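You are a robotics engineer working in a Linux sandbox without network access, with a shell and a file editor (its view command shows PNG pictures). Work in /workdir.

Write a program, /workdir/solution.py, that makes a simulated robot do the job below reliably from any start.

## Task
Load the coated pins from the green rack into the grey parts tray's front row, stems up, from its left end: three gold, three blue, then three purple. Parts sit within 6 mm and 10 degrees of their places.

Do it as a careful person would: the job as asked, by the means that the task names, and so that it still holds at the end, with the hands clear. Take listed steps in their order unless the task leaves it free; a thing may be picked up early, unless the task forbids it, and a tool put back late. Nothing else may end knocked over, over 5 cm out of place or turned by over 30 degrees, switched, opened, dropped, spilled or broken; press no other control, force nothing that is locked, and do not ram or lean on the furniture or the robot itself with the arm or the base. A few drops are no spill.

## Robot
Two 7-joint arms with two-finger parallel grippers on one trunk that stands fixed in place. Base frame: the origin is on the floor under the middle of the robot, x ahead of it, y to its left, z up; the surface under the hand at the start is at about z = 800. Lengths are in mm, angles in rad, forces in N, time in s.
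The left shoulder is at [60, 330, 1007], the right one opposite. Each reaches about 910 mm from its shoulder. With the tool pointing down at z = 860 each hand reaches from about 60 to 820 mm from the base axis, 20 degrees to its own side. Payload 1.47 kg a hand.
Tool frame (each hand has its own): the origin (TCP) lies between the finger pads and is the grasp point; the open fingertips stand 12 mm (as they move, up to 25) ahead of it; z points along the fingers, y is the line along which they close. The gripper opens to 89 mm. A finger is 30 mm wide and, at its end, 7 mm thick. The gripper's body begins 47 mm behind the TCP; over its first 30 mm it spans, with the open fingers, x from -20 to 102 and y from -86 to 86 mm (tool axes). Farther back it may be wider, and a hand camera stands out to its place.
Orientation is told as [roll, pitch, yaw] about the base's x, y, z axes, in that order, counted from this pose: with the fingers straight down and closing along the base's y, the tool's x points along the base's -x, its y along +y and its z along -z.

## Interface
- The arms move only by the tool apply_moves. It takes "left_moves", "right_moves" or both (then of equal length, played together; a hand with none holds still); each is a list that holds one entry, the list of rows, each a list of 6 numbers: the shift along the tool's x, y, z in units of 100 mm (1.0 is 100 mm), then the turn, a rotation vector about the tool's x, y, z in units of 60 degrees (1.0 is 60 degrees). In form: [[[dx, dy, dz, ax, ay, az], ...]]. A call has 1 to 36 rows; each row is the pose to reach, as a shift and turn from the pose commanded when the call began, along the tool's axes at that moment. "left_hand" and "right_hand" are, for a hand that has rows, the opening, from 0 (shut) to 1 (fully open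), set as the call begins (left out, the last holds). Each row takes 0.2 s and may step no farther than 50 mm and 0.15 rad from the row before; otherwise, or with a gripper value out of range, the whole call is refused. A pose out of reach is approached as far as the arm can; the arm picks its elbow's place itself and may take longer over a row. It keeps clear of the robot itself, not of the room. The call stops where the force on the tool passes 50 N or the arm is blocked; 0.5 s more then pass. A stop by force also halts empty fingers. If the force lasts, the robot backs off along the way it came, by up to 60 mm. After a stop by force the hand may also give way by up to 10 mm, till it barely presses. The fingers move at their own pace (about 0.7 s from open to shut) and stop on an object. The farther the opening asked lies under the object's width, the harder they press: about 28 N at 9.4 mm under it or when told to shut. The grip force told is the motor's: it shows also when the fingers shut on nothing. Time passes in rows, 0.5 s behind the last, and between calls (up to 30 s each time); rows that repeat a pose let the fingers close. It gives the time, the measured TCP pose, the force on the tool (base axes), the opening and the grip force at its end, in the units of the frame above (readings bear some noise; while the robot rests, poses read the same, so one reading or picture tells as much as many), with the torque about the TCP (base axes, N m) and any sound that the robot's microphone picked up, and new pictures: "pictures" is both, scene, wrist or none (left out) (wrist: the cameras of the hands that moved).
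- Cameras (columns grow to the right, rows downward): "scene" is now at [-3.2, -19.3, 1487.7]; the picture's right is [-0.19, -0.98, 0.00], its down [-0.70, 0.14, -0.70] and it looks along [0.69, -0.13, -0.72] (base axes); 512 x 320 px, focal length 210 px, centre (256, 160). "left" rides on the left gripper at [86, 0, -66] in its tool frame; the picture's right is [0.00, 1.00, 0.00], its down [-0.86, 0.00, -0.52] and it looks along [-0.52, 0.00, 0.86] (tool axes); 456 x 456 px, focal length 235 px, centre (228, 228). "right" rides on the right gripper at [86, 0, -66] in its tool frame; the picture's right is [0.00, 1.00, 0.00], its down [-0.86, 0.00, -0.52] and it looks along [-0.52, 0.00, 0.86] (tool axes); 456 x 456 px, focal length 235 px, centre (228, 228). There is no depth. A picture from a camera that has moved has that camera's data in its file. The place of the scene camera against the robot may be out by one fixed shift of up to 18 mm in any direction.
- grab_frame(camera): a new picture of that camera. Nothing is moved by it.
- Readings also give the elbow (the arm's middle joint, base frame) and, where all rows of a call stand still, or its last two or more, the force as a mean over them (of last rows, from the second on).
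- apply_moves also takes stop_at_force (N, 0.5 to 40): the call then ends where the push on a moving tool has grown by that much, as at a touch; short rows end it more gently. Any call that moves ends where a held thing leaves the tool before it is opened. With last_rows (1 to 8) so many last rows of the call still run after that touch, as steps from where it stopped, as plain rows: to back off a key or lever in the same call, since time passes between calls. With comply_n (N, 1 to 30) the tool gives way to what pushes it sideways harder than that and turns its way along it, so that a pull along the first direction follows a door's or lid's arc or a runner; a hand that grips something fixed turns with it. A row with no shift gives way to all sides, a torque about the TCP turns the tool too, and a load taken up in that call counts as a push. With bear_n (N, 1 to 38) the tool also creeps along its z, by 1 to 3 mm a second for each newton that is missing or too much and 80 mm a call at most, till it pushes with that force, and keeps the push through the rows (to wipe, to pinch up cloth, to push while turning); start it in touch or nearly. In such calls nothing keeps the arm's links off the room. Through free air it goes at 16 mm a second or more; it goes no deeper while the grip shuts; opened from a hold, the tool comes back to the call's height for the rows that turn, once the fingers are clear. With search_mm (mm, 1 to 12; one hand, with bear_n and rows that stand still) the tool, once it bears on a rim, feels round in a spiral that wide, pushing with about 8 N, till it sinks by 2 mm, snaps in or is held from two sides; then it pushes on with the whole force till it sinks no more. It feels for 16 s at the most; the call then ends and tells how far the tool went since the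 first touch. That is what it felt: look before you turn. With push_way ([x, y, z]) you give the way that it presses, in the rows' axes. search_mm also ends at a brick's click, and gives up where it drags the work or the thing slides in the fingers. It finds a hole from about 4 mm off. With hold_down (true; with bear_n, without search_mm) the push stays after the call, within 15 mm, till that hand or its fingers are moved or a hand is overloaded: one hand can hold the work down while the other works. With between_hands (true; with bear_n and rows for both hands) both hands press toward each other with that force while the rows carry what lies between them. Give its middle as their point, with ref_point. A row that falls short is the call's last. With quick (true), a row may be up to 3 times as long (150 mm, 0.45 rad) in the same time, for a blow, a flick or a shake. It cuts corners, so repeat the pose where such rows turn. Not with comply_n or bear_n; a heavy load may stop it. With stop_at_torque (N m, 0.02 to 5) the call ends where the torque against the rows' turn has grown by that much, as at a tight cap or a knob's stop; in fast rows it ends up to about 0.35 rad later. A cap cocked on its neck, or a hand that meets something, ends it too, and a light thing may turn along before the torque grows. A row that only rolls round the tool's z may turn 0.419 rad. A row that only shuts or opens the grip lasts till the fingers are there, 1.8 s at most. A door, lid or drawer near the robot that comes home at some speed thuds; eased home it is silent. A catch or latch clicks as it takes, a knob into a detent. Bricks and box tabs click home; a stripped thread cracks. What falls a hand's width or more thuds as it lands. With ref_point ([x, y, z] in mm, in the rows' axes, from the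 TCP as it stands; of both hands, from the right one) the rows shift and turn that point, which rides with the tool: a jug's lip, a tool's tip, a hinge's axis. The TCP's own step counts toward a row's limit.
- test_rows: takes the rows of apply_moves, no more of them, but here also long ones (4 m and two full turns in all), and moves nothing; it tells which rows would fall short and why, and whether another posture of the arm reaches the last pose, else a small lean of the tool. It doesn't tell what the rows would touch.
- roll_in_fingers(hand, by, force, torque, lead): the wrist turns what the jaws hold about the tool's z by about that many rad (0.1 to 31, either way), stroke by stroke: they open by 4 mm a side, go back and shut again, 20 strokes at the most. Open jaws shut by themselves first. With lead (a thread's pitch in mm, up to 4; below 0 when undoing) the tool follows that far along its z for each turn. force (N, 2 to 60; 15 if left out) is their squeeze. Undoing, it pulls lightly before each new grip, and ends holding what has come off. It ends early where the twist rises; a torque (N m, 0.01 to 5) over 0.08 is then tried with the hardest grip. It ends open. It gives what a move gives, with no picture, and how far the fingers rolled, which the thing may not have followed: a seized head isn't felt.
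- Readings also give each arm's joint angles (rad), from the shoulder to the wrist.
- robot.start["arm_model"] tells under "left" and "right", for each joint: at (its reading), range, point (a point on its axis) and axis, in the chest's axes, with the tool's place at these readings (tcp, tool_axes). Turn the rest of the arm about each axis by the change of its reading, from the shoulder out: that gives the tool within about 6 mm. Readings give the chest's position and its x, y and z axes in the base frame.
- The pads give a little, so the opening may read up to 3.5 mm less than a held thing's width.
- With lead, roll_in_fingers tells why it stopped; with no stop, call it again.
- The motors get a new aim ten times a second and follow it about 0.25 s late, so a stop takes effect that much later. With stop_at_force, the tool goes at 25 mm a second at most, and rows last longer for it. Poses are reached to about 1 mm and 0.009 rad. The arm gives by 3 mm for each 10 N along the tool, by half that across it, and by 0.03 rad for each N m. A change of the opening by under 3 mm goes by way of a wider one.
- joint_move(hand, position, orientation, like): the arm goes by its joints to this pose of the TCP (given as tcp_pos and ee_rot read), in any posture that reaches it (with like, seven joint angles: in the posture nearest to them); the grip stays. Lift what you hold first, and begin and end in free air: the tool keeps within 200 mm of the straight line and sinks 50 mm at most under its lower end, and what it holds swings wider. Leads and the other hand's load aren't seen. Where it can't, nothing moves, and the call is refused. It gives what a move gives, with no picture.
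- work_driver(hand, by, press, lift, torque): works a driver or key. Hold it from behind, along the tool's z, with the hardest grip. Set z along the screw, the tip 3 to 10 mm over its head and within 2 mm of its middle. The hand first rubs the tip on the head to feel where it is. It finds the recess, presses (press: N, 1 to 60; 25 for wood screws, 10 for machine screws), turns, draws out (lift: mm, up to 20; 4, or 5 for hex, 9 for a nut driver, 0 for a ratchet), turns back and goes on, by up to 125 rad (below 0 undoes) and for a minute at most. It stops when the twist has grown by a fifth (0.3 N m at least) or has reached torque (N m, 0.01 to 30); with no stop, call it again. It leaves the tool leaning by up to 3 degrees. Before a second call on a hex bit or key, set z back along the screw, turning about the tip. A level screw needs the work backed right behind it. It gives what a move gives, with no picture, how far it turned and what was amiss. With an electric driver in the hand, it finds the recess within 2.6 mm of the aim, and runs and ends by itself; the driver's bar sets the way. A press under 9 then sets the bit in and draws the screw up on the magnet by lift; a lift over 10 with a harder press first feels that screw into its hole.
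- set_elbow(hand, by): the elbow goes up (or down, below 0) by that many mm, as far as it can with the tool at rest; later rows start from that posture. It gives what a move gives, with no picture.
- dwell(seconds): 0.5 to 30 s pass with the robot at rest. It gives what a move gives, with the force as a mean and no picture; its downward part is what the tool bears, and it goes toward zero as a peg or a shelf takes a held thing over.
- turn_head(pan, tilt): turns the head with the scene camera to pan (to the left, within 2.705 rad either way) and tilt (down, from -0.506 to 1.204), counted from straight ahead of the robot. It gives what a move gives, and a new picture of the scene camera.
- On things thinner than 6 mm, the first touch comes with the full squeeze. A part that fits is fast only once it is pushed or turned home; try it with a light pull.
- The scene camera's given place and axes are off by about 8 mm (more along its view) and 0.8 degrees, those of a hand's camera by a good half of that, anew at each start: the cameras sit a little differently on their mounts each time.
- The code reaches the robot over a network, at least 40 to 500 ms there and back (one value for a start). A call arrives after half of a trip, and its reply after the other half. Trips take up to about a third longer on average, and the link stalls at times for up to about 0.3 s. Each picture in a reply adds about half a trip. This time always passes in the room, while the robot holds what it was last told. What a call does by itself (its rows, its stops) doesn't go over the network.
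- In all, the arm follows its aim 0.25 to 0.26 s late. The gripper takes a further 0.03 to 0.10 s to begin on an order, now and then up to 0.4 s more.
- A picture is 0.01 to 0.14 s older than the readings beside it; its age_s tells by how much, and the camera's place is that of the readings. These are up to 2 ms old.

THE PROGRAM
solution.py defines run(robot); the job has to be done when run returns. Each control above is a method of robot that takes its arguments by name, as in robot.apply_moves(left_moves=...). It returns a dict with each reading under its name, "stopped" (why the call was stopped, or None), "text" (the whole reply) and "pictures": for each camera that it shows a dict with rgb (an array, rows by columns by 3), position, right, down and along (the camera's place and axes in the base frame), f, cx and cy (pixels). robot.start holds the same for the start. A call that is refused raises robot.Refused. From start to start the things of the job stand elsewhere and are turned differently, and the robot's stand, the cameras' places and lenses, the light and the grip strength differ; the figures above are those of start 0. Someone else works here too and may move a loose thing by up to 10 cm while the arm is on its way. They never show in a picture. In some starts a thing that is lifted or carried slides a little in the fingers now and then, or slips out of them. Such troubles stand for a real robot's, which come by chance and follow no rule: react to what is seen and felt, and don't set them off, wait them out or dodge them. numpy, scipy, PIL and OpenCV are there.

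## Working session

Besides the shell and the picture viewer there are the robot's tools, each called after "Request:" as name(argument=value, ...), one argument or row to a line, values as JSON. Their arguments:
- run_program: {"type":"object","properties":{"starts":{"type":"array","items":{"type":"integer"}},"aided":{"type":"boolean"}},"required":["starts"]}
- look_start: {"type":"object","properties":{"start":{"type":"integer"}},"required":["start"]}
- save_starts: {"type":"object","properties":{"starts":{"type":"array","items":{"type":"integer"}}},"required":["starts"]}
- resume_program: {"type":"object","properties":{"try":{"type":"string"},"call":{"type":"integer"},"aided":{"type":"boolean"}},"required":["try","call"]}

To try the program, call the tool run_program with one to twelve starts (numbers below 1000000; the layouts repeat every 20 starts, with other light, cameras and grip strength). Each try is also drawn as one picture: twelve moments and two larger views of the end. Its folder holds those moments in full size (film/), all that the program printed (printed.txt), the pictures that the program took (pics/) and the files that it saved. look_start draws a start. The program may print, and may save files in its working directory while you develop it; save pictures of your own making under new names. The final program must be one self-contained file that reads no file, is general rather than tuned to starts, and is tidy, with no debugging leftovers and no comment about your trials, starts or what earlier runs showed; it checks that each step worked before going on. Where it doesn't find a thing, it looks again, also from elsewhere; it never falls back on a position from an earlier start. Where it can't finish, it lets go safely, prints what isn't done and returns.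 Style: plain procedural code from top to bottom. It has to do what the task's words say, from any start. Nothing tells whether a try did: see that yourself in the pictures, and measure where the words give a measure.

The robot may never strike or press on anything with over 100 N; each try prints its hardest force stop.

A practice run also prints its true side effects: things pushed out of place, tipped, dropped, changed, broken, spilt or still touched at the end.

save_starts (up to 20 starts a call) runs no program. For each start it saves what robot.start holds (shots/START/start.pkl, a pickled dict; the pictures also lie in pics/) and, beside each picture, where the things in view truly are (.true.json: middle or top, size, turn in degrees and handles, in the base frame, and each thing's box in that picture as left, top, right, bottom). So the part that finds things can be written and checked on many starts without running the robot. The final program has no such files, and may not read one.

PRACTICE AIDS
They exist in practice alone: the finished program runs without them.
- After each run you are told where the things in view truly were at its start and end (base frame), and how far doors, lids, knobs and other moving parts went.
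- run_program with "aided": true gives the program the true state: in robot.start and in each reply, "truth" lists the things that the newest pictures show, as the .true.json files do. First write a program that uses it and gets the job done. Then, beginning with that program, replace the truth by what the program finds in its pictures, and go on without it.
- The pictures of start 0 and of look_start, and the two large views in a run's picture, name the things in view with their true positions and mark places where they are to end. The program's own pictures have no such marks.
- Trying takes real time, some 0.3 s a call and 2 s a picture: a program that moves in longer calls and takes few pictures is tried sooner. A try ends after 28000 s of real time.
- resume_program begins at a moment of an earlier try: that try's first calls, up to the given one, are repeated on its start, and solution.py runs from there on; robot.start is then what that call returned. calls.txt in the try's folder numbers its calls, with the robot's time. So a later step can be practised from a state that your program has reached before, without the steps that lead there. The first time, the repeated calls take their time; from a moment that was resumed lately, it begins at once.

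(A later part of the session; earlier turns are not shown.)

```bash
cd /workdir && wc -l p1.py p2.py p3.py devtail.py && cat build.sh devtail.py && cat p1.py
```

```text
  426 p1.py
  394 p2.py
  280 p3.py
   52 devtail.py
 1152 total
cd /workdir; cat p1.py p2.py p3.py > main.py; cat main.py "$@" > solution.py; python3 -c "import solution"


# ==== DEV ====
import pickle, time, traceback
_LOG = []
def _fmt(x):
    if isinstance(x, np.ndarray): return str(np.round(x, 1).tolist())
    if isinstance(x, (float, np.floating)): return str(round(float(x), 2))
    if isinstance(x, (tuple, list)): return '(' + ' '.join(_fmt(y) for y in x) + ')'
    if isinstance(x, dict): return '{' + ' '.join(k + '=' + _fmt(v) for k, v in x.items() if k not in ('views', 'robot', 'reply', 'told', 'grey', 'pin')) + '}' if 'grey' not in x else 'view'
    return str(x)
def _say(*a):
    open('out.txt', 'a').write(' '.join(_fmt(x) for x in a) + '\n')
_STACK = []
class _Proxy:
    def __init__(s, robot): s.r = robot; s.start = robot.start; s.Refused = robot.Refused; s.n = 0
    def __getattr__(s, name):
        f = getattr(s.r, name)
        def g(**k):
            r = f(**k); s.n += 1
            if name == 'test_rows':
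                if 'short' in r['text']: _say(s.n, 'test', r['text'][:200])
                return r
            _LOG.append(dict(r, tag='/'.join(_STACK), n=s.n))
            if name == 'apply_moves':
                h = 'left' if 'left_moves' in k else 'right'
                p, R = tool_pose(r, h)
                _say(s.n, '/'.join(_STACK[-2:]), h[0], 't', r['time_s'], p, 'F', np.array(r[h + '_wrist_force']), 'op', r[h + '_opening'], r[h + '_gripper_force'], (r['stopped'] or '')[:75], [k[:40] for k in r if 'reach' in k or 'sound' in k or 'hear' in k] or '')
            return r
        return g
def _wrap(name, show=None):
    f = globals()[name]
    def g(*a, **k):
        _STACK.append(name); t = time.process_time()
        try: r = f(*a, **k)
        finally: _STACK.pop()
        _say('  <', name, _fmt(r) if show is None else show(a, r), 'cpu', round(time.process_time() - t, 1))
        return r
    globals()[name] = g
def _pins(job): return ' '.join(p['colour'][0] + _fmt(p['foot'] + 32.5 * p['axis']) + ('' if p['axis'][2] > 0.9999 else _fmt(p['axis'] * 100)) + '%.2f' % p.get('match', 0) for p in job['pins'])
_wrap('locate_tray', lambda a, r: (r, a[0]['tray'][:3], np.degrees(a[0]['tray'][3])))
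_wrap('calibrate', lambda a, r: (r, a[0]['tray'][:3], a[0]['error']))
_wrap('survey', lambda a, r: _pins(a[0]))
_wrap('survey_rack', lambda a, r: (r, a[0]['racks']))
_wrap('measure_slide', lambda a, r: a[0]['held'])
_wrap('take', lambda a, r: (r, a[0]['held']))
for _n in ('next_plan', 'put', 'seat', 'walled_in', 'carry_over', 'lay_down', 'let_go', 'search', 'settle', 'park'): _wrap(_n)
_run = run
def run(robot):
    try: _run(_Proxy(robot))
    except Exception: _say(traceback.format_exc()); raise
    finally: pickle.dump([robot.start] + _LOG, open('log.pkl', 'wb'))
"""Loads the coated pins from the green rack into the parts tray's front row.

A hand camera is calibrated on the tray's bores, the pins are found by colour and outline, and each
is seated by touch. A pin that slides in the fingers is measured again; one that falls is searched
for and picked up. Lengths are in mm. A tool's attitude is (turn, lean) in degrees: the turn about
the vertical, toward the hand's own side, and the lean that raises the camera's side.
"""
import cv2
import numpy as np
from scipy import ndimage
from scipy.optimize import least_squares
from scipy.spatial.transform import Rotation

ORDER = ["gold"] * 3 + ["blue"] * 3 + ["purple"] * 3
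COLOURS = ("gold", "blue", "purple")
UP = np.array([0.0, 0.0, 1.0])

# The robot.
SIDE = {"left": 1, "right": -1}
DOWN = np.diag([-1.0, 1.0, -1.0])
CAMERA = np.array([86.0, 0.0, -66.0])
OVERHEAD = (180, 30)
FULL_OPENING, OPENING = 89.0, 20.0
FINGERTIP, PAD_END, HALF_FINGER = 24.5, 22.5, 15.0

# A pin, measured from its foot.
LENGTH, RADIUS, STEM = 65.0, 6.0, 2.2
COAT, SHOULDER, NECK = 24.5, 42.5, 48.5
WAIST = (COAT + SHOULDER) / 2

# The tray. Its pose is x, y, z and yaw of the front row's left hole.
PITCH = np.array([31.75, 20.32])
COLUMNS, EMPTY_ROWS = 13, 6
BORE, RIM, CHAMFER, DEPTH = 6.3, 8.4, 2.0, 17.0
TRAY_HEIGHT, RACK_HEIGHT, BENCH_LEVEL = 40.0, 24.0, 800.0


# ---------------------------------------------------------------- geometry

def unit(v):
    return v / np.linalg.norm(v, axis=-1, keepdims=True)


def corners(x, y, z):
    return np.stack(np.meshgrid(x, y, z), -1).reshape(-1, 3).astype(float)


def frame_about(axis, across=None):
    if across is None:
        across = np.cross(axis, [1.0, 0, 0] if abs(axis[0]) < 0.8 else [0, 1.0, 0])
    first = unit(np.cross(across, axis))
    return np.stack([first, np.cross(axis, first), axis], 1)


def tray_axes(tray):
    c, s = np.cos(tray[3]), np.sin(tray[3])
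    return np.array([[c, s, 0], [s, -c, 0]])


def on_tray(tray, offsets):
    """Points at the tray's top, so many mm behind and to the right of its first hole."""
    return tray[:3] + np.asarray(offsets, float) @ tray_axes(tray)


def hole_at(tray, index):
    return on_tray(tray, np.asarray(index) * PITCH)


def waist(pin):
    return pin["foot"] + WAIST * pin["axis"]


def tool_pose(reply, hand):
    turn = Rotation.from_euler("xyz", reply[hand + "_ee_rot"]).as_matrix()
    return np.array(reply[hand + "_tcp_pos"], float), turn @ DOWN


def tool_axes(hand, attitude):
    return Rotation.from_euler("yz", [attitude[1], SIDE[hand] * attitude[0]], degrees=True).as_matrix() @ DOWN


def upright_lean(axis):
    """The lean that stands up a pin with this axis in the tool's frame."""
    return np.degrees(np.arctan2(axis[0], -axis[2]))


# ---------------------------------------------------------------- pictures

def mount(view, error):
    """The view with its camera moved by the mounting error (mm and mrad, in the camera's axes)."""
    place, axes = view["told"]
    turn = Rotation.from_rotvec(error[3:] / 1000).as_matrix()
    return dict(view, place=place + axes @ error[:3], axes=axes @ turn)


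def project(view, points):
    d = (points - view["place"]) @ view["axes"]
    return view["centre"] + view["f"] * d[..., :2] / np.maximum(d[..., 2:], 1.0)


def on_level(view, pixels, z):
    n = (np.asarray(pixels, float) - view["centre"]) / view["f"]
    rays = np.concatenate([n, np.ones_like(n[..., :1])], -1) @ view["axes"].T
    return view["place"] + rays * (z - view["place"][2]) / np.minimum(rays[..., 2:], -0.05)


def sample(image, pixels):
    return ndimage.map_coordinates(image, [pixels[..., 1], pixels[..., 0]], order=1, output=np.float32)


def level_grid(centre, half, z, step):
    x, y = np.mgrid[-half:half:step, -half:half:step]
    return np.stack([centre[0] + x, centre[1] + y, np.full(x.shape, z)], -1)


def colour_maps(rgb):
    """How surely each pixel is gold, blue, purple or green, from 0 to 1."""
    image = cv2.GaussianBlur(rgb.astype(np.float32), (0, 0), 0.6)
    logs = np.log(image[::4, ::4] + 8)
    image /= np.exp(np.median(logs - logs.mean(2, keepdims=True), axis=(0, 1)))
    r, g, b = np.moveaxis(image / (image.mean(2, keepdims=True) + 12), 2, 0)
    warm, rosy = r - b, (r + b) / 2 - g
    amounts = {
        "gold": (warm - 0.44 * rosy) / 1.1,
        "blue": np.minimum(0.44 * rosy - warm, -warm) / 1.05,
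        "purple": (rosy + 0.25 * warm) / 0.6,
        "green": -(rosy + 0.25 * warm) / 0.45,
    }
    return {name: np.clip((amount - 0.2) / 0.4, 0, 1) for name, amount in amounts.items()}


def make_view(reply, hand, error):
    """A hand camera's picture with its camera data, its colour maps, the part that the gripper
    leaves free, and the blue areas that are too wide to be pins."""
    picture = reply["pictures"][hand]
    axes = Rotation.from_matrix(np.stack([picture[k] for k in ("right", "down", "along")], 1)).as_matrix()
    view = mount(dict(told=(np.array(picture["position"], float), axes), f=picture["f"],
                      centre=np.array([picture["cx"], picture["cy"]]) - 0.5,
                      grey=cv2.cvtColor(picture["rgb"], cv2.COLOR_RGB2GRAY).astype(np.float32),
                      **colour_maps(picture["rgb"])), error)
    tcp, tool = tool_pose(reply, hand)
    gap = reply[hand + "_opening"] / 2
    free = np.ones(view["grey"].shape, np.uint8)
    free[int(0.84 * len(free)):] = 0
    for s in (1, -1):
        for thick, z in ((8, (-20, 25)), (14, (-20, 6)), (34, (-45, -18))):
            box = corners((-16, 16), (s * gap, s * (gap + thick)), z) @ tool.T + tcp
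            cv2.fillConvexPoly(free, cv2.convexHull(np.round(project(view, box)).astype(np.int32)), 0)
    view["free"] = free.astype(np.float32)
    size = int(32 * view["f"] / max(view["place"][2] - BENCH_LEVEL - RACK_HEIGHT, 100)) | 1
    blue = ndimage.binary_fill_holes(view["blue"] > 0.4).astype(np.uint8)
    block = cv2.morphologyEx(blue, cv2.MORPH_OPEN, cv2.getStructuringElement(cv2.MORPH_ELLIPSE, (size, size)))
    view["block"] = cv2.dilate(block, np.ones((size // 2 | 1,) * 2, np.uint8)).astype(np.float32) * (view["blue"] > 0.1)
    return view


# ---------------------------------------------------------------- seeing the tray

def dark_discs(view, z):
    """Rough centres of bore-sized dark spots on this level."""
    grid = level_grid(view["place"], 1.1 * (view["place"][2] - z), z, 1.0)
    pixels = project(view, grid)
    radius = np.hypot(*np.mgrid[-11:12, -11:12])
    disc, ring = radius < 5.5, (radius > 8) & (radius < 10.6)
    response = cv2.filter2D(sample(np.log(view["grey"] + 25), pixels), -1, ring / ring.sum() - disc / disc.sum())
    plain = view["free"] - sum(view[c] for c in COLOURS + ("green",))
    response *= cv2.erode(sample(cv2.GaussianBlur(plain, (0, 0), 1), pixels), np.ones((13, 13))) > 0.4
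    return grid[(response == ndimage.maximum_filter(response, 13)) & (response > 0.12)]


def fit_rims(view, centres):
    """Centres each bore on both edges of its chamfer. Gives the centres and a score from 0 to 1."""
    angle = np.arange(24) * np.pi / 12
    ways = np.stack([np.cos(angle), np.sin(angle), 0 * angle], 1)
    first, step = 3.0, 0.2
    blur = max(0.5, 0.7 * (view["place"][2] - centres[0, 2]) / view["f"])
    spokes = centres[:, None, None] + ways[:, None] * np.arange(first, 12.01, step)[:, None]
    slope = np.gradient(sample(np.sqrt(view["grey"] + 10), project(view, spokes)), axis=2)
    smooth = ndimage.gaussian_filter1d(slope, blur / step, axis=2)
    to_camera = view["place"] - centres
    parallax = (CHAMFER * (to_camera @ ways.T) / (to_camera[:, 2:] + CHAMFER))[..., None]
    bore, spoke, tried = np.meshgrid(np.arange(len(centres)), np.arange(24), np.arange(-2, 2.01, 0.1), indexing="ij")
    inner, outer = (ndimage.map_coordinates(smooth, [bore, spoke, (r + tried - first) / step], order=1, mode="nearest")
                    for r in (BORE + parallax, RIM))
    alike = np.minimum(np.exp(-((RIM - BORE - parallax) / (2 * blur)) ** 2), 0.7)
    explained = (inner**2 + outer**2 - 2 * alike * inner * outer) / (1 - alike**2)
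    explained *= 2 * np.sqrt(np.pi) * blur / step / ((slope**2).sum(2, keepdims=True) + 0.05)
    shifts = level_grid((0, 0), 1.8, 0, 0.15).reshape(-1, 3)
    shifts = shifts[np.linalg.norm(shifts, axis=1) < 1.95]
    score = explained[:, np.arange(24), np.round((shifts @ ways.T + 2) / 0.1).astype(int)].mean(2)
    best = score.max(1, keepdims=True)
    weight = np.exp((score - best) / 0.01)
    return centres + weight @ shifts / weight.sum(1, keepdims=True), best[:, 0]


def find_lattice(view, z):
    """The bores that form the tray's grid: their centres and (row, column) from an arbitrary one."""
    spots = dark_discs(view, z)
    if len(spots) < 10:
        return None
    spots, score = fit_rims(view, spots)
    spots = spots[score > 0.55]
    gaps = (spots[None] - spots[:, None])[..., :2]
    distance = np.linalg.norm(gaps, axis=2)
    steps = gaps[(distance > 17) & (distance < 24)]
    if len(steps) < 12:
        return None
    yaw = np.angle(-np.sum((steps[:, 0] + 1j * steps[:, 1]) ** 2)) / 2
    pitch = PITCH * np.median(np.hypot(*steps.T)) / PITCH[1]
    places = gaps @ tray_axes([0, 0, 0, yaw])[:, :2].T / pitch
    place = places[(np.abs((places - np.round(places)) * PITCH).max(2) < 2.5).sum(1).argmax()]
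    flat = np.c_[spots[:, :2], np.ones(len(spots))]
    for _ in range(3):
        index = np.round(place)
        good = np.abs((place - index) * PITCH).max(1) < 2.5
        if good.sum() < 10 or np.ptp(index[good], axis=0).min() < 1:
            return None
        place = flat @ np.linalg.lstsq(flat[good], index[good], rcond=None)[0]
    return spots[good], index[good]


def score_holes(view, tray, index):
    """Of these holes, the ones in clear view: their indices, measured centres and scores."""
    centres = hole_at(tray, index)
    around = centres[:, None] + corners((-8, 8), (-8, 8), (0,))
    to_camera = view["place"] - centres
    clear = (sample(view["free"], project(view, around)).min(1) > 0.9) & (np.hypot(*to_camera.T[:2]) < 1.1 * to_camera[:, 2])
    if not clear.any():
        return index[:0], centres[:0], np.zeros(0)
    return (index[clear],) + fit_rims(view, centres[clear])


def sight_holes(view, tray):
    """The empty holes that show where the tray's pose puts them, and their share of those in view
    (None if hardly any are in view)."""
    index, centres, score = score_holes(view, tray, np.mgrid[:EMPTY_ROWS, :COLUMNS].reshape(2, -1).T)
    good = score > 0.62
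    return index[good], centres[good], good.mean() if len(good) >= 6 else None


def solve_tray(sights, tray, error, trust):
    """Fits the tray's pose and the camera's mounting error to (view, indices, pixels) of bores.
    trust: how far the mounting error may leave the given one. Also gives the typical miss in pixels."""
    def misses(v):
        off = [project(mount(view, v[4:]), hole_at(v[:4], index)) - pixels for view, index, pixels in sights]
        return np.concatenate([o.ravel() for o in off] + [(v[4:] - error) / trust])

    rough = least_squares(misses, np.r_[tray, error], x_scale="jac")
    fit = least_squares(misses, rough.x, x_scale="jac", loss="soft_l1", f_scale=0.3)
    return fit.x[:4], fit.x[4:], np.percentile(np.abs(fit.fun), 85)


def find_tray(view, error):
    """The tray's pose from one picture that shows its front edge and one end, or None."""
    lattice = find_lattice(view, BENCH_LEVEL + TRAY_HEIGHT)
    if lattice is None or len(lattice[0]) < 20:
        return None
    centres, index = lattice
    index = index - np.round(np.median(index, axis=0))
    behind, _, origin = np.linalg.lstsq(np.c_[index, np.ones(len(index))], centres, rcond=None)[0]
    tray = np.r_[origin, np.arctan2(behind[1], behind[0])]
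    tray, _, miss = solve_tray([(view, index, project(view, centres))], tray, error, 0.01)
    index, _, score = score_holes(view, tray, np.mgrid[-9:9, -COLUMNS:COLUMNS + 1].reshape(2, -1).T)
    votes = []
    for first in np.mgrid[-8:2, -COLUMNS:2].reshape(2, -1).T:
        row, column = (index - first).T
        inside = (row >= 0) & (column >= 0) & (column < COLUMNS)
        votes.append((np.where(score > 0.62, 1, -0.25 * (row < EMPTY_ROWS))[inside].sum(), tuple(first)))
    votes.sort(reverse=True)
    if miss > 1 or votes[0][0] - votes[1][0] < 0.9:
        return None
    return np.r_[hole_at(tray, votes[0][1]), tray[3]]


# ---------------------------------------------------------------- seeing the pins

def telling(view, colour):
    """The pixels where a pin of this colour would show."""
    others = sum(view[c] for c in COLOURS if c != colour) * (1 - view["block"])
    shown = np.clip(1 - others, 0, 1) * view["free"]
    return shown * (1 - view["block"]) if colour == "blue" else shown


def outline_distance(view, foot, axis, pixels):
    """The pixels' distance from the outline of a pin's coated part, below zero inside."""
    angle = np.arange(20) * np.pi / 10
    ring = np.stack([np.cos(angle), np.sin(angle)], 1) @ frame_about(axis)[:, :2].T
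    distance = np.inf
    for part in (((COAT, RADIUS), (SHOULDER, RADIUS), (NECK, STEM)), ((NECK, STEM), (LENGTH, STEM))):
        points = project(view, np.concatenate([foot + h * axis + r * ring for h, r in part]))
        hull = points[cv2.convexHull(points.astype(np.float32), returnPoints=False)[:, 0]]
        edge = np.roll(hull, -1, 0) - hull
        normal = np.stack([edge[:, 1], -edge[:, 0]], 1) / (np.hypot(*edge.T)[:, None] + 1e-9)
        distance = np.minimum(distance, (pixels @ normal.T - (hull * normal).sum(1)).max(1))
    return distance


def pixels_near(view, foot, axis, margin):
    depth = (foot + WAIST * axis - view["place"]) @ view["axes"][:, 2]
    if depth < 50:
        return np.zeros((0, 2), int)
    ends = project(view, foot + np.outer([COAT, LENGTH], axis))
    span = margin + 1.5 * RADIUS * view["f"] / depth
    low, high = np.clip([ends.min(0) - span, ends.max(0) + span + 1], 0, view["grey"].shape[::-1]).astype(int)
    pixels = np.mgrid[low[0]:high[0], low[1]:high[1]].reshape(2, -1).T
    return pixels[outline_distance(view, foot, axis, pixels) < margin]


def coverage(view, pin):
    """How well the pin's colour fills its outline, from 0 to 1, or None where too little of it shows."""
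    pixels = pixels_near(view, pin["foot"], pin["axis"], 3)
    at = pixels[:, 1], pixels[:, 0]
    distance = outline_distance(view, pin["foot"], pin["axis"], pixels)
    shown, seen = telling(view, pin["colour"])[at], view[pin["colour"]][at]
    inside = distance < 0
    whole = (2 * RADIUS * view["f"] / np.linalg.norm(waist(pin) - view["place"])) ** 2
    if shown[inside].sum() < 0.6 * whole:
        return None
    return (shown * seen)[inside].sum() / (shown[inside].sum() + (shown * seen)[distance > 1].sum())


def fit_pin(views, pin, spread, across=None, slide=0.0):
    """Fits a pin's outline to the views. spread: how far it may lie from the given pin, twice across
    and once along its axis in mm, then in its two tilts in degrees. "match" tells how well it fits."""
    frame = frame_about(pin["axis"], across)

    def pose(v):
        axis = unit(frame @ np.r_[np.radians(v[3:]), 1])
        return waist(pin) + frame[:, :2] @ v[:2] + (v[2] - WAIST) * axis, axis

    def misses(v, patches, soft):
        off = [(0.5 - 0.5 * np.tanh(outline_distance(view, *pose(v), pixels) / soft) - seen) * shown
               for view, pixels, seen, shown in patches]
        return np.concatenate(off + [v / spread])

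    v = np.array([0, 0, slide, 0, 0], float)
    for soft, blur in ((3.0, 2.4), (1.1, 0.3)):
        patches = []
        for view in views:
            pixels = pixels_near(view, *pose(v), 3 + 1.5 * soft)
            at = pixels[:, 1], pixels[:, 0]
            seen = cv2.GaussianBlur(view[pin["colour"]], (0, 0), blur)
            patches.append((view, pixels, seen[at], telling(view, pin["colour"])[at]))
        v = least_squares(misses, v, args=(patches, soft), x_scale=[1, 1, 1, 2, 2], xtol=1e-3, ftol=1e-3, max_nfev=20).x
    pin = dict(pin, **dict(zip(("foot", "axis"), pose(v))))
    covers = [c for c in (coverage(view, pin) for view in views) if c is not None]
    return dict(pin, match=np.mean(covers) if len(covers) >= min(2, len(views)) else 0.0)


def guess_pin(views, maps, first, pixel, floor):
    """The foot and axis through this pixel of one view that lie best on the colour in all views."""
    k = np.arange(600)
    rise = 1 - 2 * k / len(k)
    ways = np.stack([np.sqrt(1 - rise**2) * np.cos(2.4 * k), np.sqrt(1 - rise**2) * np.sin(2.4 * k), rise], 1)
    waists = np.array([on_level(first, pixel, z) for z in floor + np.arange(4, 90, 2.5)])
    points = waists[:, None, None] + ways[None, :, None] * np.array([-5, 0, 6, 14, 21, 27])[:, None]
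    total = count = 0
    for view, (seen, shown) in zip(views, maps):
        pixels = project(view, points)
        weight = sample(shown, pixels)
        total = total + (weight * np.sqrt(sample(seen, pixels))).sum(2)
        count = count + weight.sum(2)
    score = total / (count + 2) + 0.02 * rise - (points[:, :, -1, 2] < floor)
    i, j = np.unravel_index(score.argmax(), score.shape)
    return waists[i] - WAIST * ways[j], ways[j]


def plain_pose(views, pin):
    """The pin as standing or as lying level, if that fits the views about as well."""
    if abs(pin["axis"][2]) > 0.85:
        axis = UP * np.sign(pin["axis"][2])
        plain = fit_pin(views, dict(pin, foot=waist(pin) - WAIST * axis, axis=axis), [5, 5, 8, 0.02, 0.02])
    elif abs(pin["axis"][2]) < 0.25:
        axis = unit(pin["axis"] * [1, 1, 0])
        plain = fit_pin(views, dict(pin, foot=waist(pin) - WAIST * axis, axis=axis), [5, 5, 8, 0.02, 10], np.cross(UP, axis))
    else:
        return pin
    return plain if plain["match"] > pin["match"] - 0.03 else pin


def find_pins(views, floor, expected):
    """The coated pins that show in at least two views: those expected that are there, then any others."""
    pins = []
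    for colour in COLOURS:
        maps = [(cv2.GaussianBlur(view[colour], (0, 0), 1.2), telling(view, colour)) for view in views]
        unexplained = [(view[colour] * shown > 0.5).astype(np.uint8) for view, (_, shown) in zip(views, maps)]
        waiting = [pin for pin in expected if pin["colour"] == colour]
        for _ in range(len(waiting) + 10):
            if waiting:
                pin = fit_pin(views, waiting.pop(), [1, 1, 2, 0.02, 0.02])
            else:
                thick = [cv2.distanceTransform(m, cv2.DIST_L2, 5) * (view["place"][2] - floor - 35) / view["f"]
                         for view, m in zip(views, unexplained)]
                n = int(np.argmax([t.max() for t in thick]))
                if thick[n].max() < 3.5:
                    break
                smooth = cv2.GaussianBlur(thick[n], (0, 0), 2) * (thick[n] > 0.8 * thick[n].max())
                v, u = np.unravel_index(smooth.argmax(), smooth.shape)
                cv2.circle(unexplained[n], (int(u), int(v)), 9, 0, -1)
                foot, axis = guess_pin(views, maps, views[n], (u, v), floor)
                pin = plain_pose(views, fit_pin(views, dict(colour=colour, foot=foot, axis=axis), [10, 10, 10, 30, 30]))
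            if pin["match"] < 0.6 or any(np.linalg.norm(waist(p) - waist(pin)) < 10 for p in pins):
                continue
            for view, m in zip(views, unexplained):
                pixels = pixels_near(view, pin["foot"], pin["axis"], 2.5)
                m[pixels[:, 1], pixels[:, 0]] = 0
            pins.append(dict(pin, views=views))
    return pins


def find_block(views, key, centre, half, floor):
    """The largest green or blue rack near this centre, as (x, y, half length, half width, yaw), or None."""
    grid = level_grid(centre, half, floor + RACK_HEIGHT, 2.0)
    somewhere, everywhere = False, True
    for view in views:
        pixels = project(view, grid)
        seen = sample(view[key], pixels) > 0.4
        hidden = sample(view["free"] - sum(view[c] for c in COLOURS) * (1 - view["block"]), pixels) < 0.7
        somewhere, everywhere = somewhere | seen, everywhere & (seen | hidden)
    mask = ndimage.binary_opening(ndimage.binary_closing(somewhere & everywhere, iterations=4), iterations=3)
    labels, count = ndimage.label(mask)
    if not count:
        return None
    points = grid[labels == 1 + np.argmax(np.bincount(labels.ravel())[1:])]
    (x, y), (length, width), angle = cv2.minAreaRect(points[:, :2].astype(np.float32))
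    return (x, y, length / 2 + 1, width / 2 + 1, np.radians(angle)) if length * width > 4000 else None
```

```bash
cd /workdir && cat p2.py
```

```text
# ---------------------------------------------------------------- moving

def reach(hand, tcp, attitude):
    """How many mm the arm has to spare at this pose."""
    fingers = tool_axes(hand, attitude)[:, 2]
    wrist = tcp - 247 * fingers - [60, 330 * SIDE[hand], 1007]
    along = wrist @ fingers
    return 649 - np.hypot(along, np.linalg.norm(wrist - along * fingers) - 76)


def pose_now(job, hand):
    tcp, tool = tool_pose(job["reply"], hand)
    turn = SIDE[hand] * np.degrees(np.arctan2(-tool[0, 1], tool[1, 1]))
    turn = job["turn"][hand] + (turn - job["turn"][hand] + 180) % 360 - 180
    return tcp, np.array([turn, np.degrees(np.arctan2(tool[2, 0], -tool[2, 2]))])


def path_through(job, hand, stops, step, swing):
    """Poses from the present one through the stops, at most so many mm and degrees apart."""
    path = [pose_now(job, hand)]
    for tcp, attitude in stops:
        start, first = path[-1]
        count = max(1, int(np.ceil(max(np.linalg.norm(tcp - start) / step, np.linalg.norm(attitude - first) / swing))))
        path += [(start + (tcp - start) * k / count, first + (attitude - first) * k / count) for k in range(1, count + 1)]
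    return path[1:]


def rows_for(job, hand, path):
    here, tool = tool_pose(job["reply"], hand)
    rows = [np.r_[tool.T @ (tcp - here) / 100, Rotation.from_matrix(tool.T @ tool_axes(hand, attitude)).as_rotvec() * 3 / np.pi]
            for tcp, attitude in path]
    return {hand + "_moves": [np.array(rows).tolist()]}


def move(job, hand, stops, opening=None, look=False, step=35, touch=None):
    """Goes through (tcp, attitude) stops. touch: the force that ends the move. True if it ran to its end."""
    path = path_through(job, hand, stops, step, 7)
    path.append(path[-1])
    options = {} if touch is None else {"stop_at_force": touch}
    if opening is not None:
        options[hand + "_hand"] = opening / FULL_OPENING
    for part in np.array_split(np.arange(len(path)), (len(path) + 35) // 36):
        last = part[-1] == len(path) - 1
        rows = rows_for(job, hand, [path[k] for k in part])
        job["reply"] = job["robot"].apply_moves(pictures="wrist" if look and last else "none", **rows, **options)
        job["turn"][hand] = (path[part[0]][1][0] + path[part[-1]][1][0]) / 2
        job["turn"][hand] = pose_now(job, hand)[1][0]
        if job["reply"]["stopped"]:
            return False
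    return np.linalg.norm(pose_now(job, hand)[0] - path[-1][0]) < 12


def shift(job, hand, by, **options):
    tcp, attitude = pose_now(job, hand)
    return move(job, hand, [(tcp + by, attitude)], **options)


def settle(job, hand, tcp, attitude):
    """Takes out the last small error of a move."""
    for _ in range(3):
        here, now = pose_now(job, hand)
        if np.linalg.norm((here - tcp)[:2]) < 0.4 and np.abs(now - attitude).max() < 0.6:
            break
        if not move(job, hand, [(tcp, attitude)], touch=6):
            break


def safe_height(job):
    """The TCP's height at which the fingers, and a pin in them, pass over all pins."""
    return job["tray"][2] + (125 if job["held"] else 90)


def route(job, start, goal):
    """Stops that lead up, across at a safe height and down to the goal."""
    height = safe_height(job)
    return [(np.r_[tcp[:2], max(tcp[2], height)], attitude) for tcp, attitude in (start, goal)] + [goal]


def travel(job, hand, tcp, attitude, **options):
    return move(job, hand, route(job, pose_now(job, hand), (tcp, attitude)), **options)


def park(job, hand):
    return travel(job, hand, np.array([300, 330 * SIDE[hand], 1120]), (0, 0))


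def current_view(job, hand):
    if hand not in job["reply"]["pictures"]:
        job["reply"] = dict(job["reply"], pictures=job["robot"].grab_frame(camera=hand)["pictures"])
    return make_view(job["reply"], hand, job["error"].get(hand, np.zeros(6)))


def look_from(job, hand, camera, attitude=OVERHEAD):
    """A view with the hand's camera at this place, or as near to it as the arm reaches with ease."""
    tcp = camera - tool_axes(hand, attitude) @ CAMERA
    while reach(hand, tcp, attitude) < 25:
        tcp = tcp + 10 * unit(np.array([200, 200 * SIDE[hand], tcp[2]]) - tcp)
    travel(job, hand, tcp, attitude, look=True, opening=None if job["held"] else OPENING)
    return current_view(job, hand)


# ---------------------------------------------------------------- finding things

def floor_level(job):
    return job["tray"][2] - TRAY_HEIGHT


def locate_tray(job, hand):
    """Looks for the tray, first over where it was last seen, then along the front of the bay."""
    error = job["error"].get(hand, np.zeros(6))
    spots = [on_tray(job["tray"], offset) + 250 * UP for offset in ((10, 70), (-10, 140))] if job["tray_seen"] else []
    spots += [np.array([x, y * SIDE[hand], 1130]) for x in (490, 580) for y in (20, -130, 200)]
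    for spot in spots:
        tray = find_tray(look_from(job, hand, spot), error)
        if tray is not None:
            if job["tray_seen"] and hand in job["error"]:
                tray[2] = job["tray"][2]
            job["tray"], job["tray_seen"] = tray, True
            return True
    return False


def calibrate(job, hand):
    """Finds how the hand's camera really sits, and the tray's exact pose, from views of the bores."""
    for spot in ((50, 70), (70, 20)):
        tray, error, sights = job["tray"], np.zeros(6), []
        for attitude, height in (((180, 30), 240), ((180, 5), 175), ((135, 15), 180), ((90, 25), 185), ((50, 5), 175)):
            side = tool_axes(hand, attitude)[:, 0] * [1, 1, 0]
            view = mount(look_from(job, hand, on_tray(tray, spot) + height * UP + (30 - attitude[1]) * 2 * side, attitude), error)
            lattice = find_lattice(view, tray[2])
            if lattice is None:
                continue
            centres, index = lattice
            index = index + np.round(np.median((centres - tray[:3]) @ tray_axes(tray).T / PITCH - index, axis=0))
            sights.append((view, index, project(view, centres)))
            tray, error, _ = solve_tray(sights, tray, np.zeros(6), 4.0)
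        if len(sights) < 4:
            continue
        views = [mount(view, error) for view, _, _ in sights]
        sights = [(view, index, project(view, centres))
                  for view in views for index, centres, _ in [sight_holes(view, tray)]]
        tray, error, miss = solve_tray(sights, tray, error, 10.0)
        if miss < 0.6 and sum(len(index) >= 8 for _, index, _ in sights) >= 4:
            job["tray"], job["error"][hand] = tray, error
            return True
        locate_tray(job, hand)
    return False


def use_hand(job, hand):
    """Makes this the working hand, with the other one out of its way and its camera calibrated."""
    if hand != job["hand"]:
        park(job, job["hand"])
        job["hand"] = hand
    return hand in job["error"] or calibrate(job, hand)


def seat_of(job, index):
    return hole_at(job["tray"], index) - DEPTH * UP


def survey(job, centre):
    """Looks round this point from three sides, and renews what is known of the pins that show there."""
    hand, floor = job["hand"], floor_level(job)
    centre = np.r_[centre[:2], floor]
    views = [look_from(job, hand, centre + offset) for offset in ((-35, 0, 240), (-95, 70, 235), (-95, -70, 235))]
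    seated = [dict(colour=colour, foot=seat_of(job, (0, k)), axis=UP) for k, colour in enumerate(ORDER)]
    near, far = [], []
    for pin in job["pins"]:
        shows = sum(coverage(view, pin) is not None for view in views) >= 2
        (near if shows and np.linalg.norm((waist(pin) - centre)[:2]) < 130 else far).append(pin)
    found = find_pins(views, floor, seated + far + near)
    for pin in found:
        pin["range"] = np.linalg.norm((waist(pin) - centre)[:2])
    job["pins"] = far + [pin for pin in found if pin["range"] < 220
                         and all(np.linalg.norm(waist(pin) - waist(other)) > 12 for other in far)]
    return views


def survey_rack(job):
    """Finds the green rack round the tray, then its pins and the racks' outlines."""
    floor = floor_level(job)
    for offset in ((40, -90), (40, -300), (-130, 60), (40, 260), (220, -150)):
        view = look_from(job, job["hand"], on_tray(job["tray"], offset) + 270 * UP)
        rack = find_block([view], "green", view["place"], 300, floor)
        if rack is None:
            continue
        views = survey(job, np.array(rack[:2]))
        blocks = [find_block(views, key, rack, 200, floor) for key in ("green", "block")]
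        if blocks[0] is not None:
            job["racks"] = [block for block in blocks if block is not None]
            return True
    return False


def lacking(job):
    return [colour for colour in COLOURS if sum(pin["colour"] == colour for pin in job["pins"]) < ORDER.count(colour)]


def search(job, centre):
    """Looks here, and then all round the tray, till every pin is accounted for."""
    offsets = ((60, -120), (50, 90), (-130, 90), (-130, -120), (200, -120), (60, -300), (60, 260), (-270, 0), (-150, -330))
    spots = [on_tray(job["tray"], offset) for offset in offsets]
    for spot in [centre] + sorted(spots, key=lambda spot: np.linalg.norm(spot - centre)):
        survey(job, spot)
        for pin in job["pins"]:
            if pin["range"] > (100 if pin["axis"][2] > 0.999 else 50) and place_of(job, pin) is None:
                survey(job, waist(pin))
                break
        if not lacking(job):
            break


def place_of(job, pin):
    """The place in the front row that this pin rightly fills, or None."""
    for k, colour in enumerate(ORDER):
        off = pin["foot"] - seat_of(job, (0, k))
        if pin["colour"] == colour and np.hypot(*off[:2]) < 3 and abs(off[2]) < 4.5 and pin["axis"][2] > 0.99:
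            return k
    return None


def open_places(job):
    filled = {place_of(job, pin) for pin in job["pins"]}
    return [k for k in range(len(ORDER)) if k not in filled]


# ---------------------------------------------------------------- planning

def obstacles(job, without):
    """What stands about, as upright columns: x, y, half length, half width, yaw, rounding and top."""
    tray, floor = job["tray"], floor_level(job)
    columns = [(*tray[:2], 2000, 2000, 0, 0, floor)] + [(*rack, 0, floor + RACK_HEIGHT) for rack in job["racks"]]
    plate, handles, steel_pins = (127, 117, 142, 167, 0), (127, 117, 66, 212, -4), (222, 122, 39, 129, LENGTH - DEPTH)
    for behind, right, length, width, height in (plate, handles, steel_pins):
        columns.append((*on_tray(tray, (behind, right))[:2], length, width, tray[3], 0, tray[2] + height))
    for pin in job["pins"]:
        if pin is not without:
            standing = abs(pin["axis"][2])
            for h in (0, NECK - 3, LENGTH) if standing > 0.99 else np.linspace(2, LENGTH - 1, 14):
                x, y, z = pin["foot"] + h * pin["axis"]
                radius = RADIUS if h < NECK else STEM
                columns.append((x, y, 0, 0, 0, radius, z + radius * np.sqrt(1 - min(standing, 1) ** 2)))
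    return np.array(columns)


def clearance(columns, points):
    points = points[points[:, 2] < max(columns[:, 6].max(), points[:, 2].min()) + 8]
    x, y, length, width, yaw, rounding, top = columns.T
    dx, dy, above = points[:, :1] - x, points[:, 1:2] - y, points[:, 2:] - top
    a = np.abs(dx * np.cos(yaw) + dy * np.sin(yaw)) - length
    b = np.abs(dy * np.cos(yaw) - dx * np.sin(yaw)) - width
    beside = np.hypot(np.maximum(a, 0), np.maximum(b, 0)) + np.minimum(np.maximum(a, b), 0) - rounding
    return (np.hypot(np.maximum(beside, 0), np.maximum(above, 0)) + np.minimum(np.maximum(beside, above), 0)).min()


def gripper_points():
    """Points that fill the gripper, for openings from a pin's width to OPENING, in the tool's frame."""
    inner, outer, f = RADIUS, OPENING / 2, HALF_FINGER
    boxes = [((-27, 27), (-60, 60), (-130, -45), 7), ((64, 106), (-18, 18), (-130, -45), 7),
             ((-50, -27), (-22, 22), (-145, -80), 7), ((-50, 50), (-50, 50), (-200, -130), 12),
             ((-65, 65), (-65, 65), (-300, -200), 22)]
    for s in (1, -1):
        boxes += [((-f, f), (s * inner, s * (outer + 7)), (5, FINGERTIP), 3.3),
                  ((-f, f), (s * inner, s * (outer + 12)), (-18, 5), 4),
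                  ((-f, f), (s * inner, s * (outer + 18)), (-26, -18), 4),
                  ((-f, f), (s * inner, s * (outer + 30)), (-45, -26), 5)]
    return np.concatenate([corners(*(np.linspace(a, b, int(abs(b - a) / step) + 2) for a, b in box))
                           for *box, step in boxes])


GRIPPER = gripper_points()


def pose_cost(job, hand, tcp, attitude, columns):
    """How awkward this pose is, or None if the arm can't take it or the gripper would touch something."""
    tool = tool_axes(hand, attitude)
    wrist = tcp - 247 * tool[:, 2]
    bearing = np.degrees(np.arctan2(SIDE[hand] * wrist[1] - 330, wrist[0] - 60))
    beside_tray = (wrist - job["tray"][:3]) @ tray_axes(job["tray"])[1]
    spare = min(reach(hand, tcp, attitude), reach(hand, np.r_[tcp[:2], job["tray"][2] + 125], attitude))
    if spare < 12 or not -10 < attitude[0] - bearing < 320 or not -480 < beside_tray < 300:
        return None
    points = GRIPPER @ tool.T + tcp
    if clearance(columns, points) < 0.2:
        return None
    return 2 * max(0, 4 - clearance(columns, points + 4 * UP)) + 0.3 * max(0, 30 - spare)


def grips(hand, pin):
    """Ways to hold a pin: (cost, attitude, the pin's foot and axis in the tool's frame)."""
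    if abs(pin["axis"][2]) > 0.99:
        attitudes = [(turn, lean) for turn in (180, 150, 210, 120, 90, 240) for lean in (0, 8, 15, 22, 30, 38)]
    else:
        heading = SIDE[hand] * np.degrees(np.arctan2(-pin["axis"][1], -pin["axis"][0]))
        attitudes = [(turn, lean) for turn in heading + np.arange(-360, 541, 180) if -75 < turn < 340
                     for lean in (-35, -25, -17, -10, -5, 0, 10, 20, 30, 40)]
    for attitude in attitudes:
        axis = unit(tool_axes(hand, attitude).T @ pin["axis"] * [1, 0, 1])
        normal = np.array([-axis[2], 0, axis[0]])
        for bare in (DEPTH + 2.5, 15, 11.5):
            for beyond in (8, 6.5, 5, 4, 3, 2, 1, 0, -1, -2.5, -4, -6):
                foot = FINGERTIP * UP - beyond * np.sign(normal[2] + 0.5) * normal - (bare + HALF_FINGER * abs(axis[0])) * axis
                body = foot + np.outer(np.arange(0.5, SHOULDER), axis)
                hold = np.sum((np.abs(body[:, 0]) < HALF_FINGER - 1) & (body[:, 2] < PAD_END - 0.5))
                if hold >= 7:
                    cost = max(0, 21 - hold) + 1.2 * (DEPTH + 2.5 - bare) + 0.04 * abs(attitude[0] - 180) + 0.1 * abs(beyond)
                    yield cost, attitude, foot, axis


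def lowest_finger(foot, axis):
    """How far above a held pin's foot the fingers end."""
    return (FINGERTIP * UP - foot) @ axis - HALF_FINGER * abs(axis[0])


def destinations(job, hand, place, foot, axis):
    """Where to put a pin held like this, best first: (cost, hole or None, tcp, attitude). The choices are
    its place, a spare hole in which to take it anew from above, and lying on the bench."""
    lean = upright_lean(axis)
    if -20 < lean < 86:
        short = max(0, DEPTH + 2 - lowest_finger(foot, axis))
        spare = [(row, column) for row in (0, 1) for column in (place + 2, place + 3) if column < COLUMNS]
        for cost, hole in [(0, (0, place))] + [(20 + k, hole) for k, hole in enumerate(spare)]:
            for turn in (90, 270, 180, 150, 210, 120) if lean < 45 else (180, 160, 200, 135, 225, 90):
                attitude = (turn, lean)
                tcp = seat_of(job, hole) + short * UP - tool_axes(hand, attitude) @ foot
                yield cost + 0.3 * max(0, lean - 75) + (8 if turn == 270 else 0), hole, tcp, attitude
    attitude = (180, lean - 90) if lean > 0 else (0, lean + 90)
    if -50 < attitude[1] < 70:
        tool = tool_axes(hand, attitude)
        for right in (-60, 40):
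            tcp = on_tray(job["tray"], (-170, right))
            lowest = min((GRIPPER @ tool.T)[:, 2].min(), (tool @ foot)[2] - RADIUS)
            yield 50, None, np.r_[tcp[:2], floor_level(job) + 1 - lowest], attitude


def best_destination(job, hand, place, foot, axis, columns, only_bench=False):
    best = None
    for cost, hole, tcp, attitude in destinations(job, hand, place, foot, axis):
        if (best is not None and cost >= best["cost"]) or (only_bench and hole is not None):
            continue
        if hole is not None and clearance(columns, hole_at(job["tray"], hole)[None] + 12 * UP) < RADIUS + 1:
            continue
        extra = pose_cost(job, hand, tcp, attitude, columns)
        if extra is not None and (best is None or cost + extra < best["cost"]):
            best = dict(cost=cost + extra, hole=hole, tcp=tcp, attitude=attitude)
    return best


def in_reach(job, hand, poses):
    stops, start = [], pose_now(job, hand)
    for pose in poses:
        stops += route(job, start, pose)
        start = pose
    rows = rows_for(job, hand, path_through(job, hand, stops, 1000, 45))
    return "fall short" not in job["robot"].test_rows(**rows)["text"]


def plan_for(job, pin, place):
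    """The best hand, grip and destination for bringing this pin to this place, or None."""
    columns = obstacles(job, pin)
    options = [(cost + (0 if hand == job["hand"] else 25), hand, *grip) for hand in SIDE for cost, *grip in grips(hand, pin)]
    failed = [(hand, attitude) for hand, attitude, spot in job["failed"] if np.linalg.norm(spot - waist(pin)) < 4]
    plans = []
    for cost, hand, attitude, foot, axis in sorted(options, key=lambda option: option[0]):
        if len(plans) > 12 or (plans and cost > plans[0]["cost"] + 3):
            break
        tcp = pin["foot"] - tool_axes(hand, attitude) @ foot
        extra = pose_cost(job, hand, tcp, attitude, columns)
        goal = None if extra is None else best_destination(job, hand, place, foot, axis, columns)
        if goal is not None:
            extra += 15 * sum(h == hand and np.abs(np.subtract(a, attitude)).max() < 8 for h, a in failed)
            plans.append(dict(cost=cost + extra + goal["cost"], hand=hand, pin=pin, place=place, foot=foot,
                              tcp=tcp, attitude=attitude, goal=goal))
            plans.sort(key=lambda plan: plan["cost"])
    for plan in plans:
        if in_reach(job, plan["hand"], [(plan["tcp"], plan["attitude"]), (plan["goal"]["tcp"], plan["goal"]["attitude"])]):
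            return plan
    return None


def next_plan(job):
    """A plan for the first open place for which a pin can be had. Strays go before the rack's pins."""
    rack = np.r_[job["racks"][0][:2], floor_level(job)]
    for place in open_places(job):
        pins = [pin for pin in job["pins"] if pin["colour"] == ORDER[place] and place_of(job, pin) is None]
        pins.sort(key=lambda pin: (pin["axis"][2] > 0.99 and np.linalg.norm(pin["foot"] - rack) < 90, pin["foot"][0]))
        for pin in pins:
            plan = plan_for(job, pin, place)
            if plan is not None:
                return plan
    return None
```

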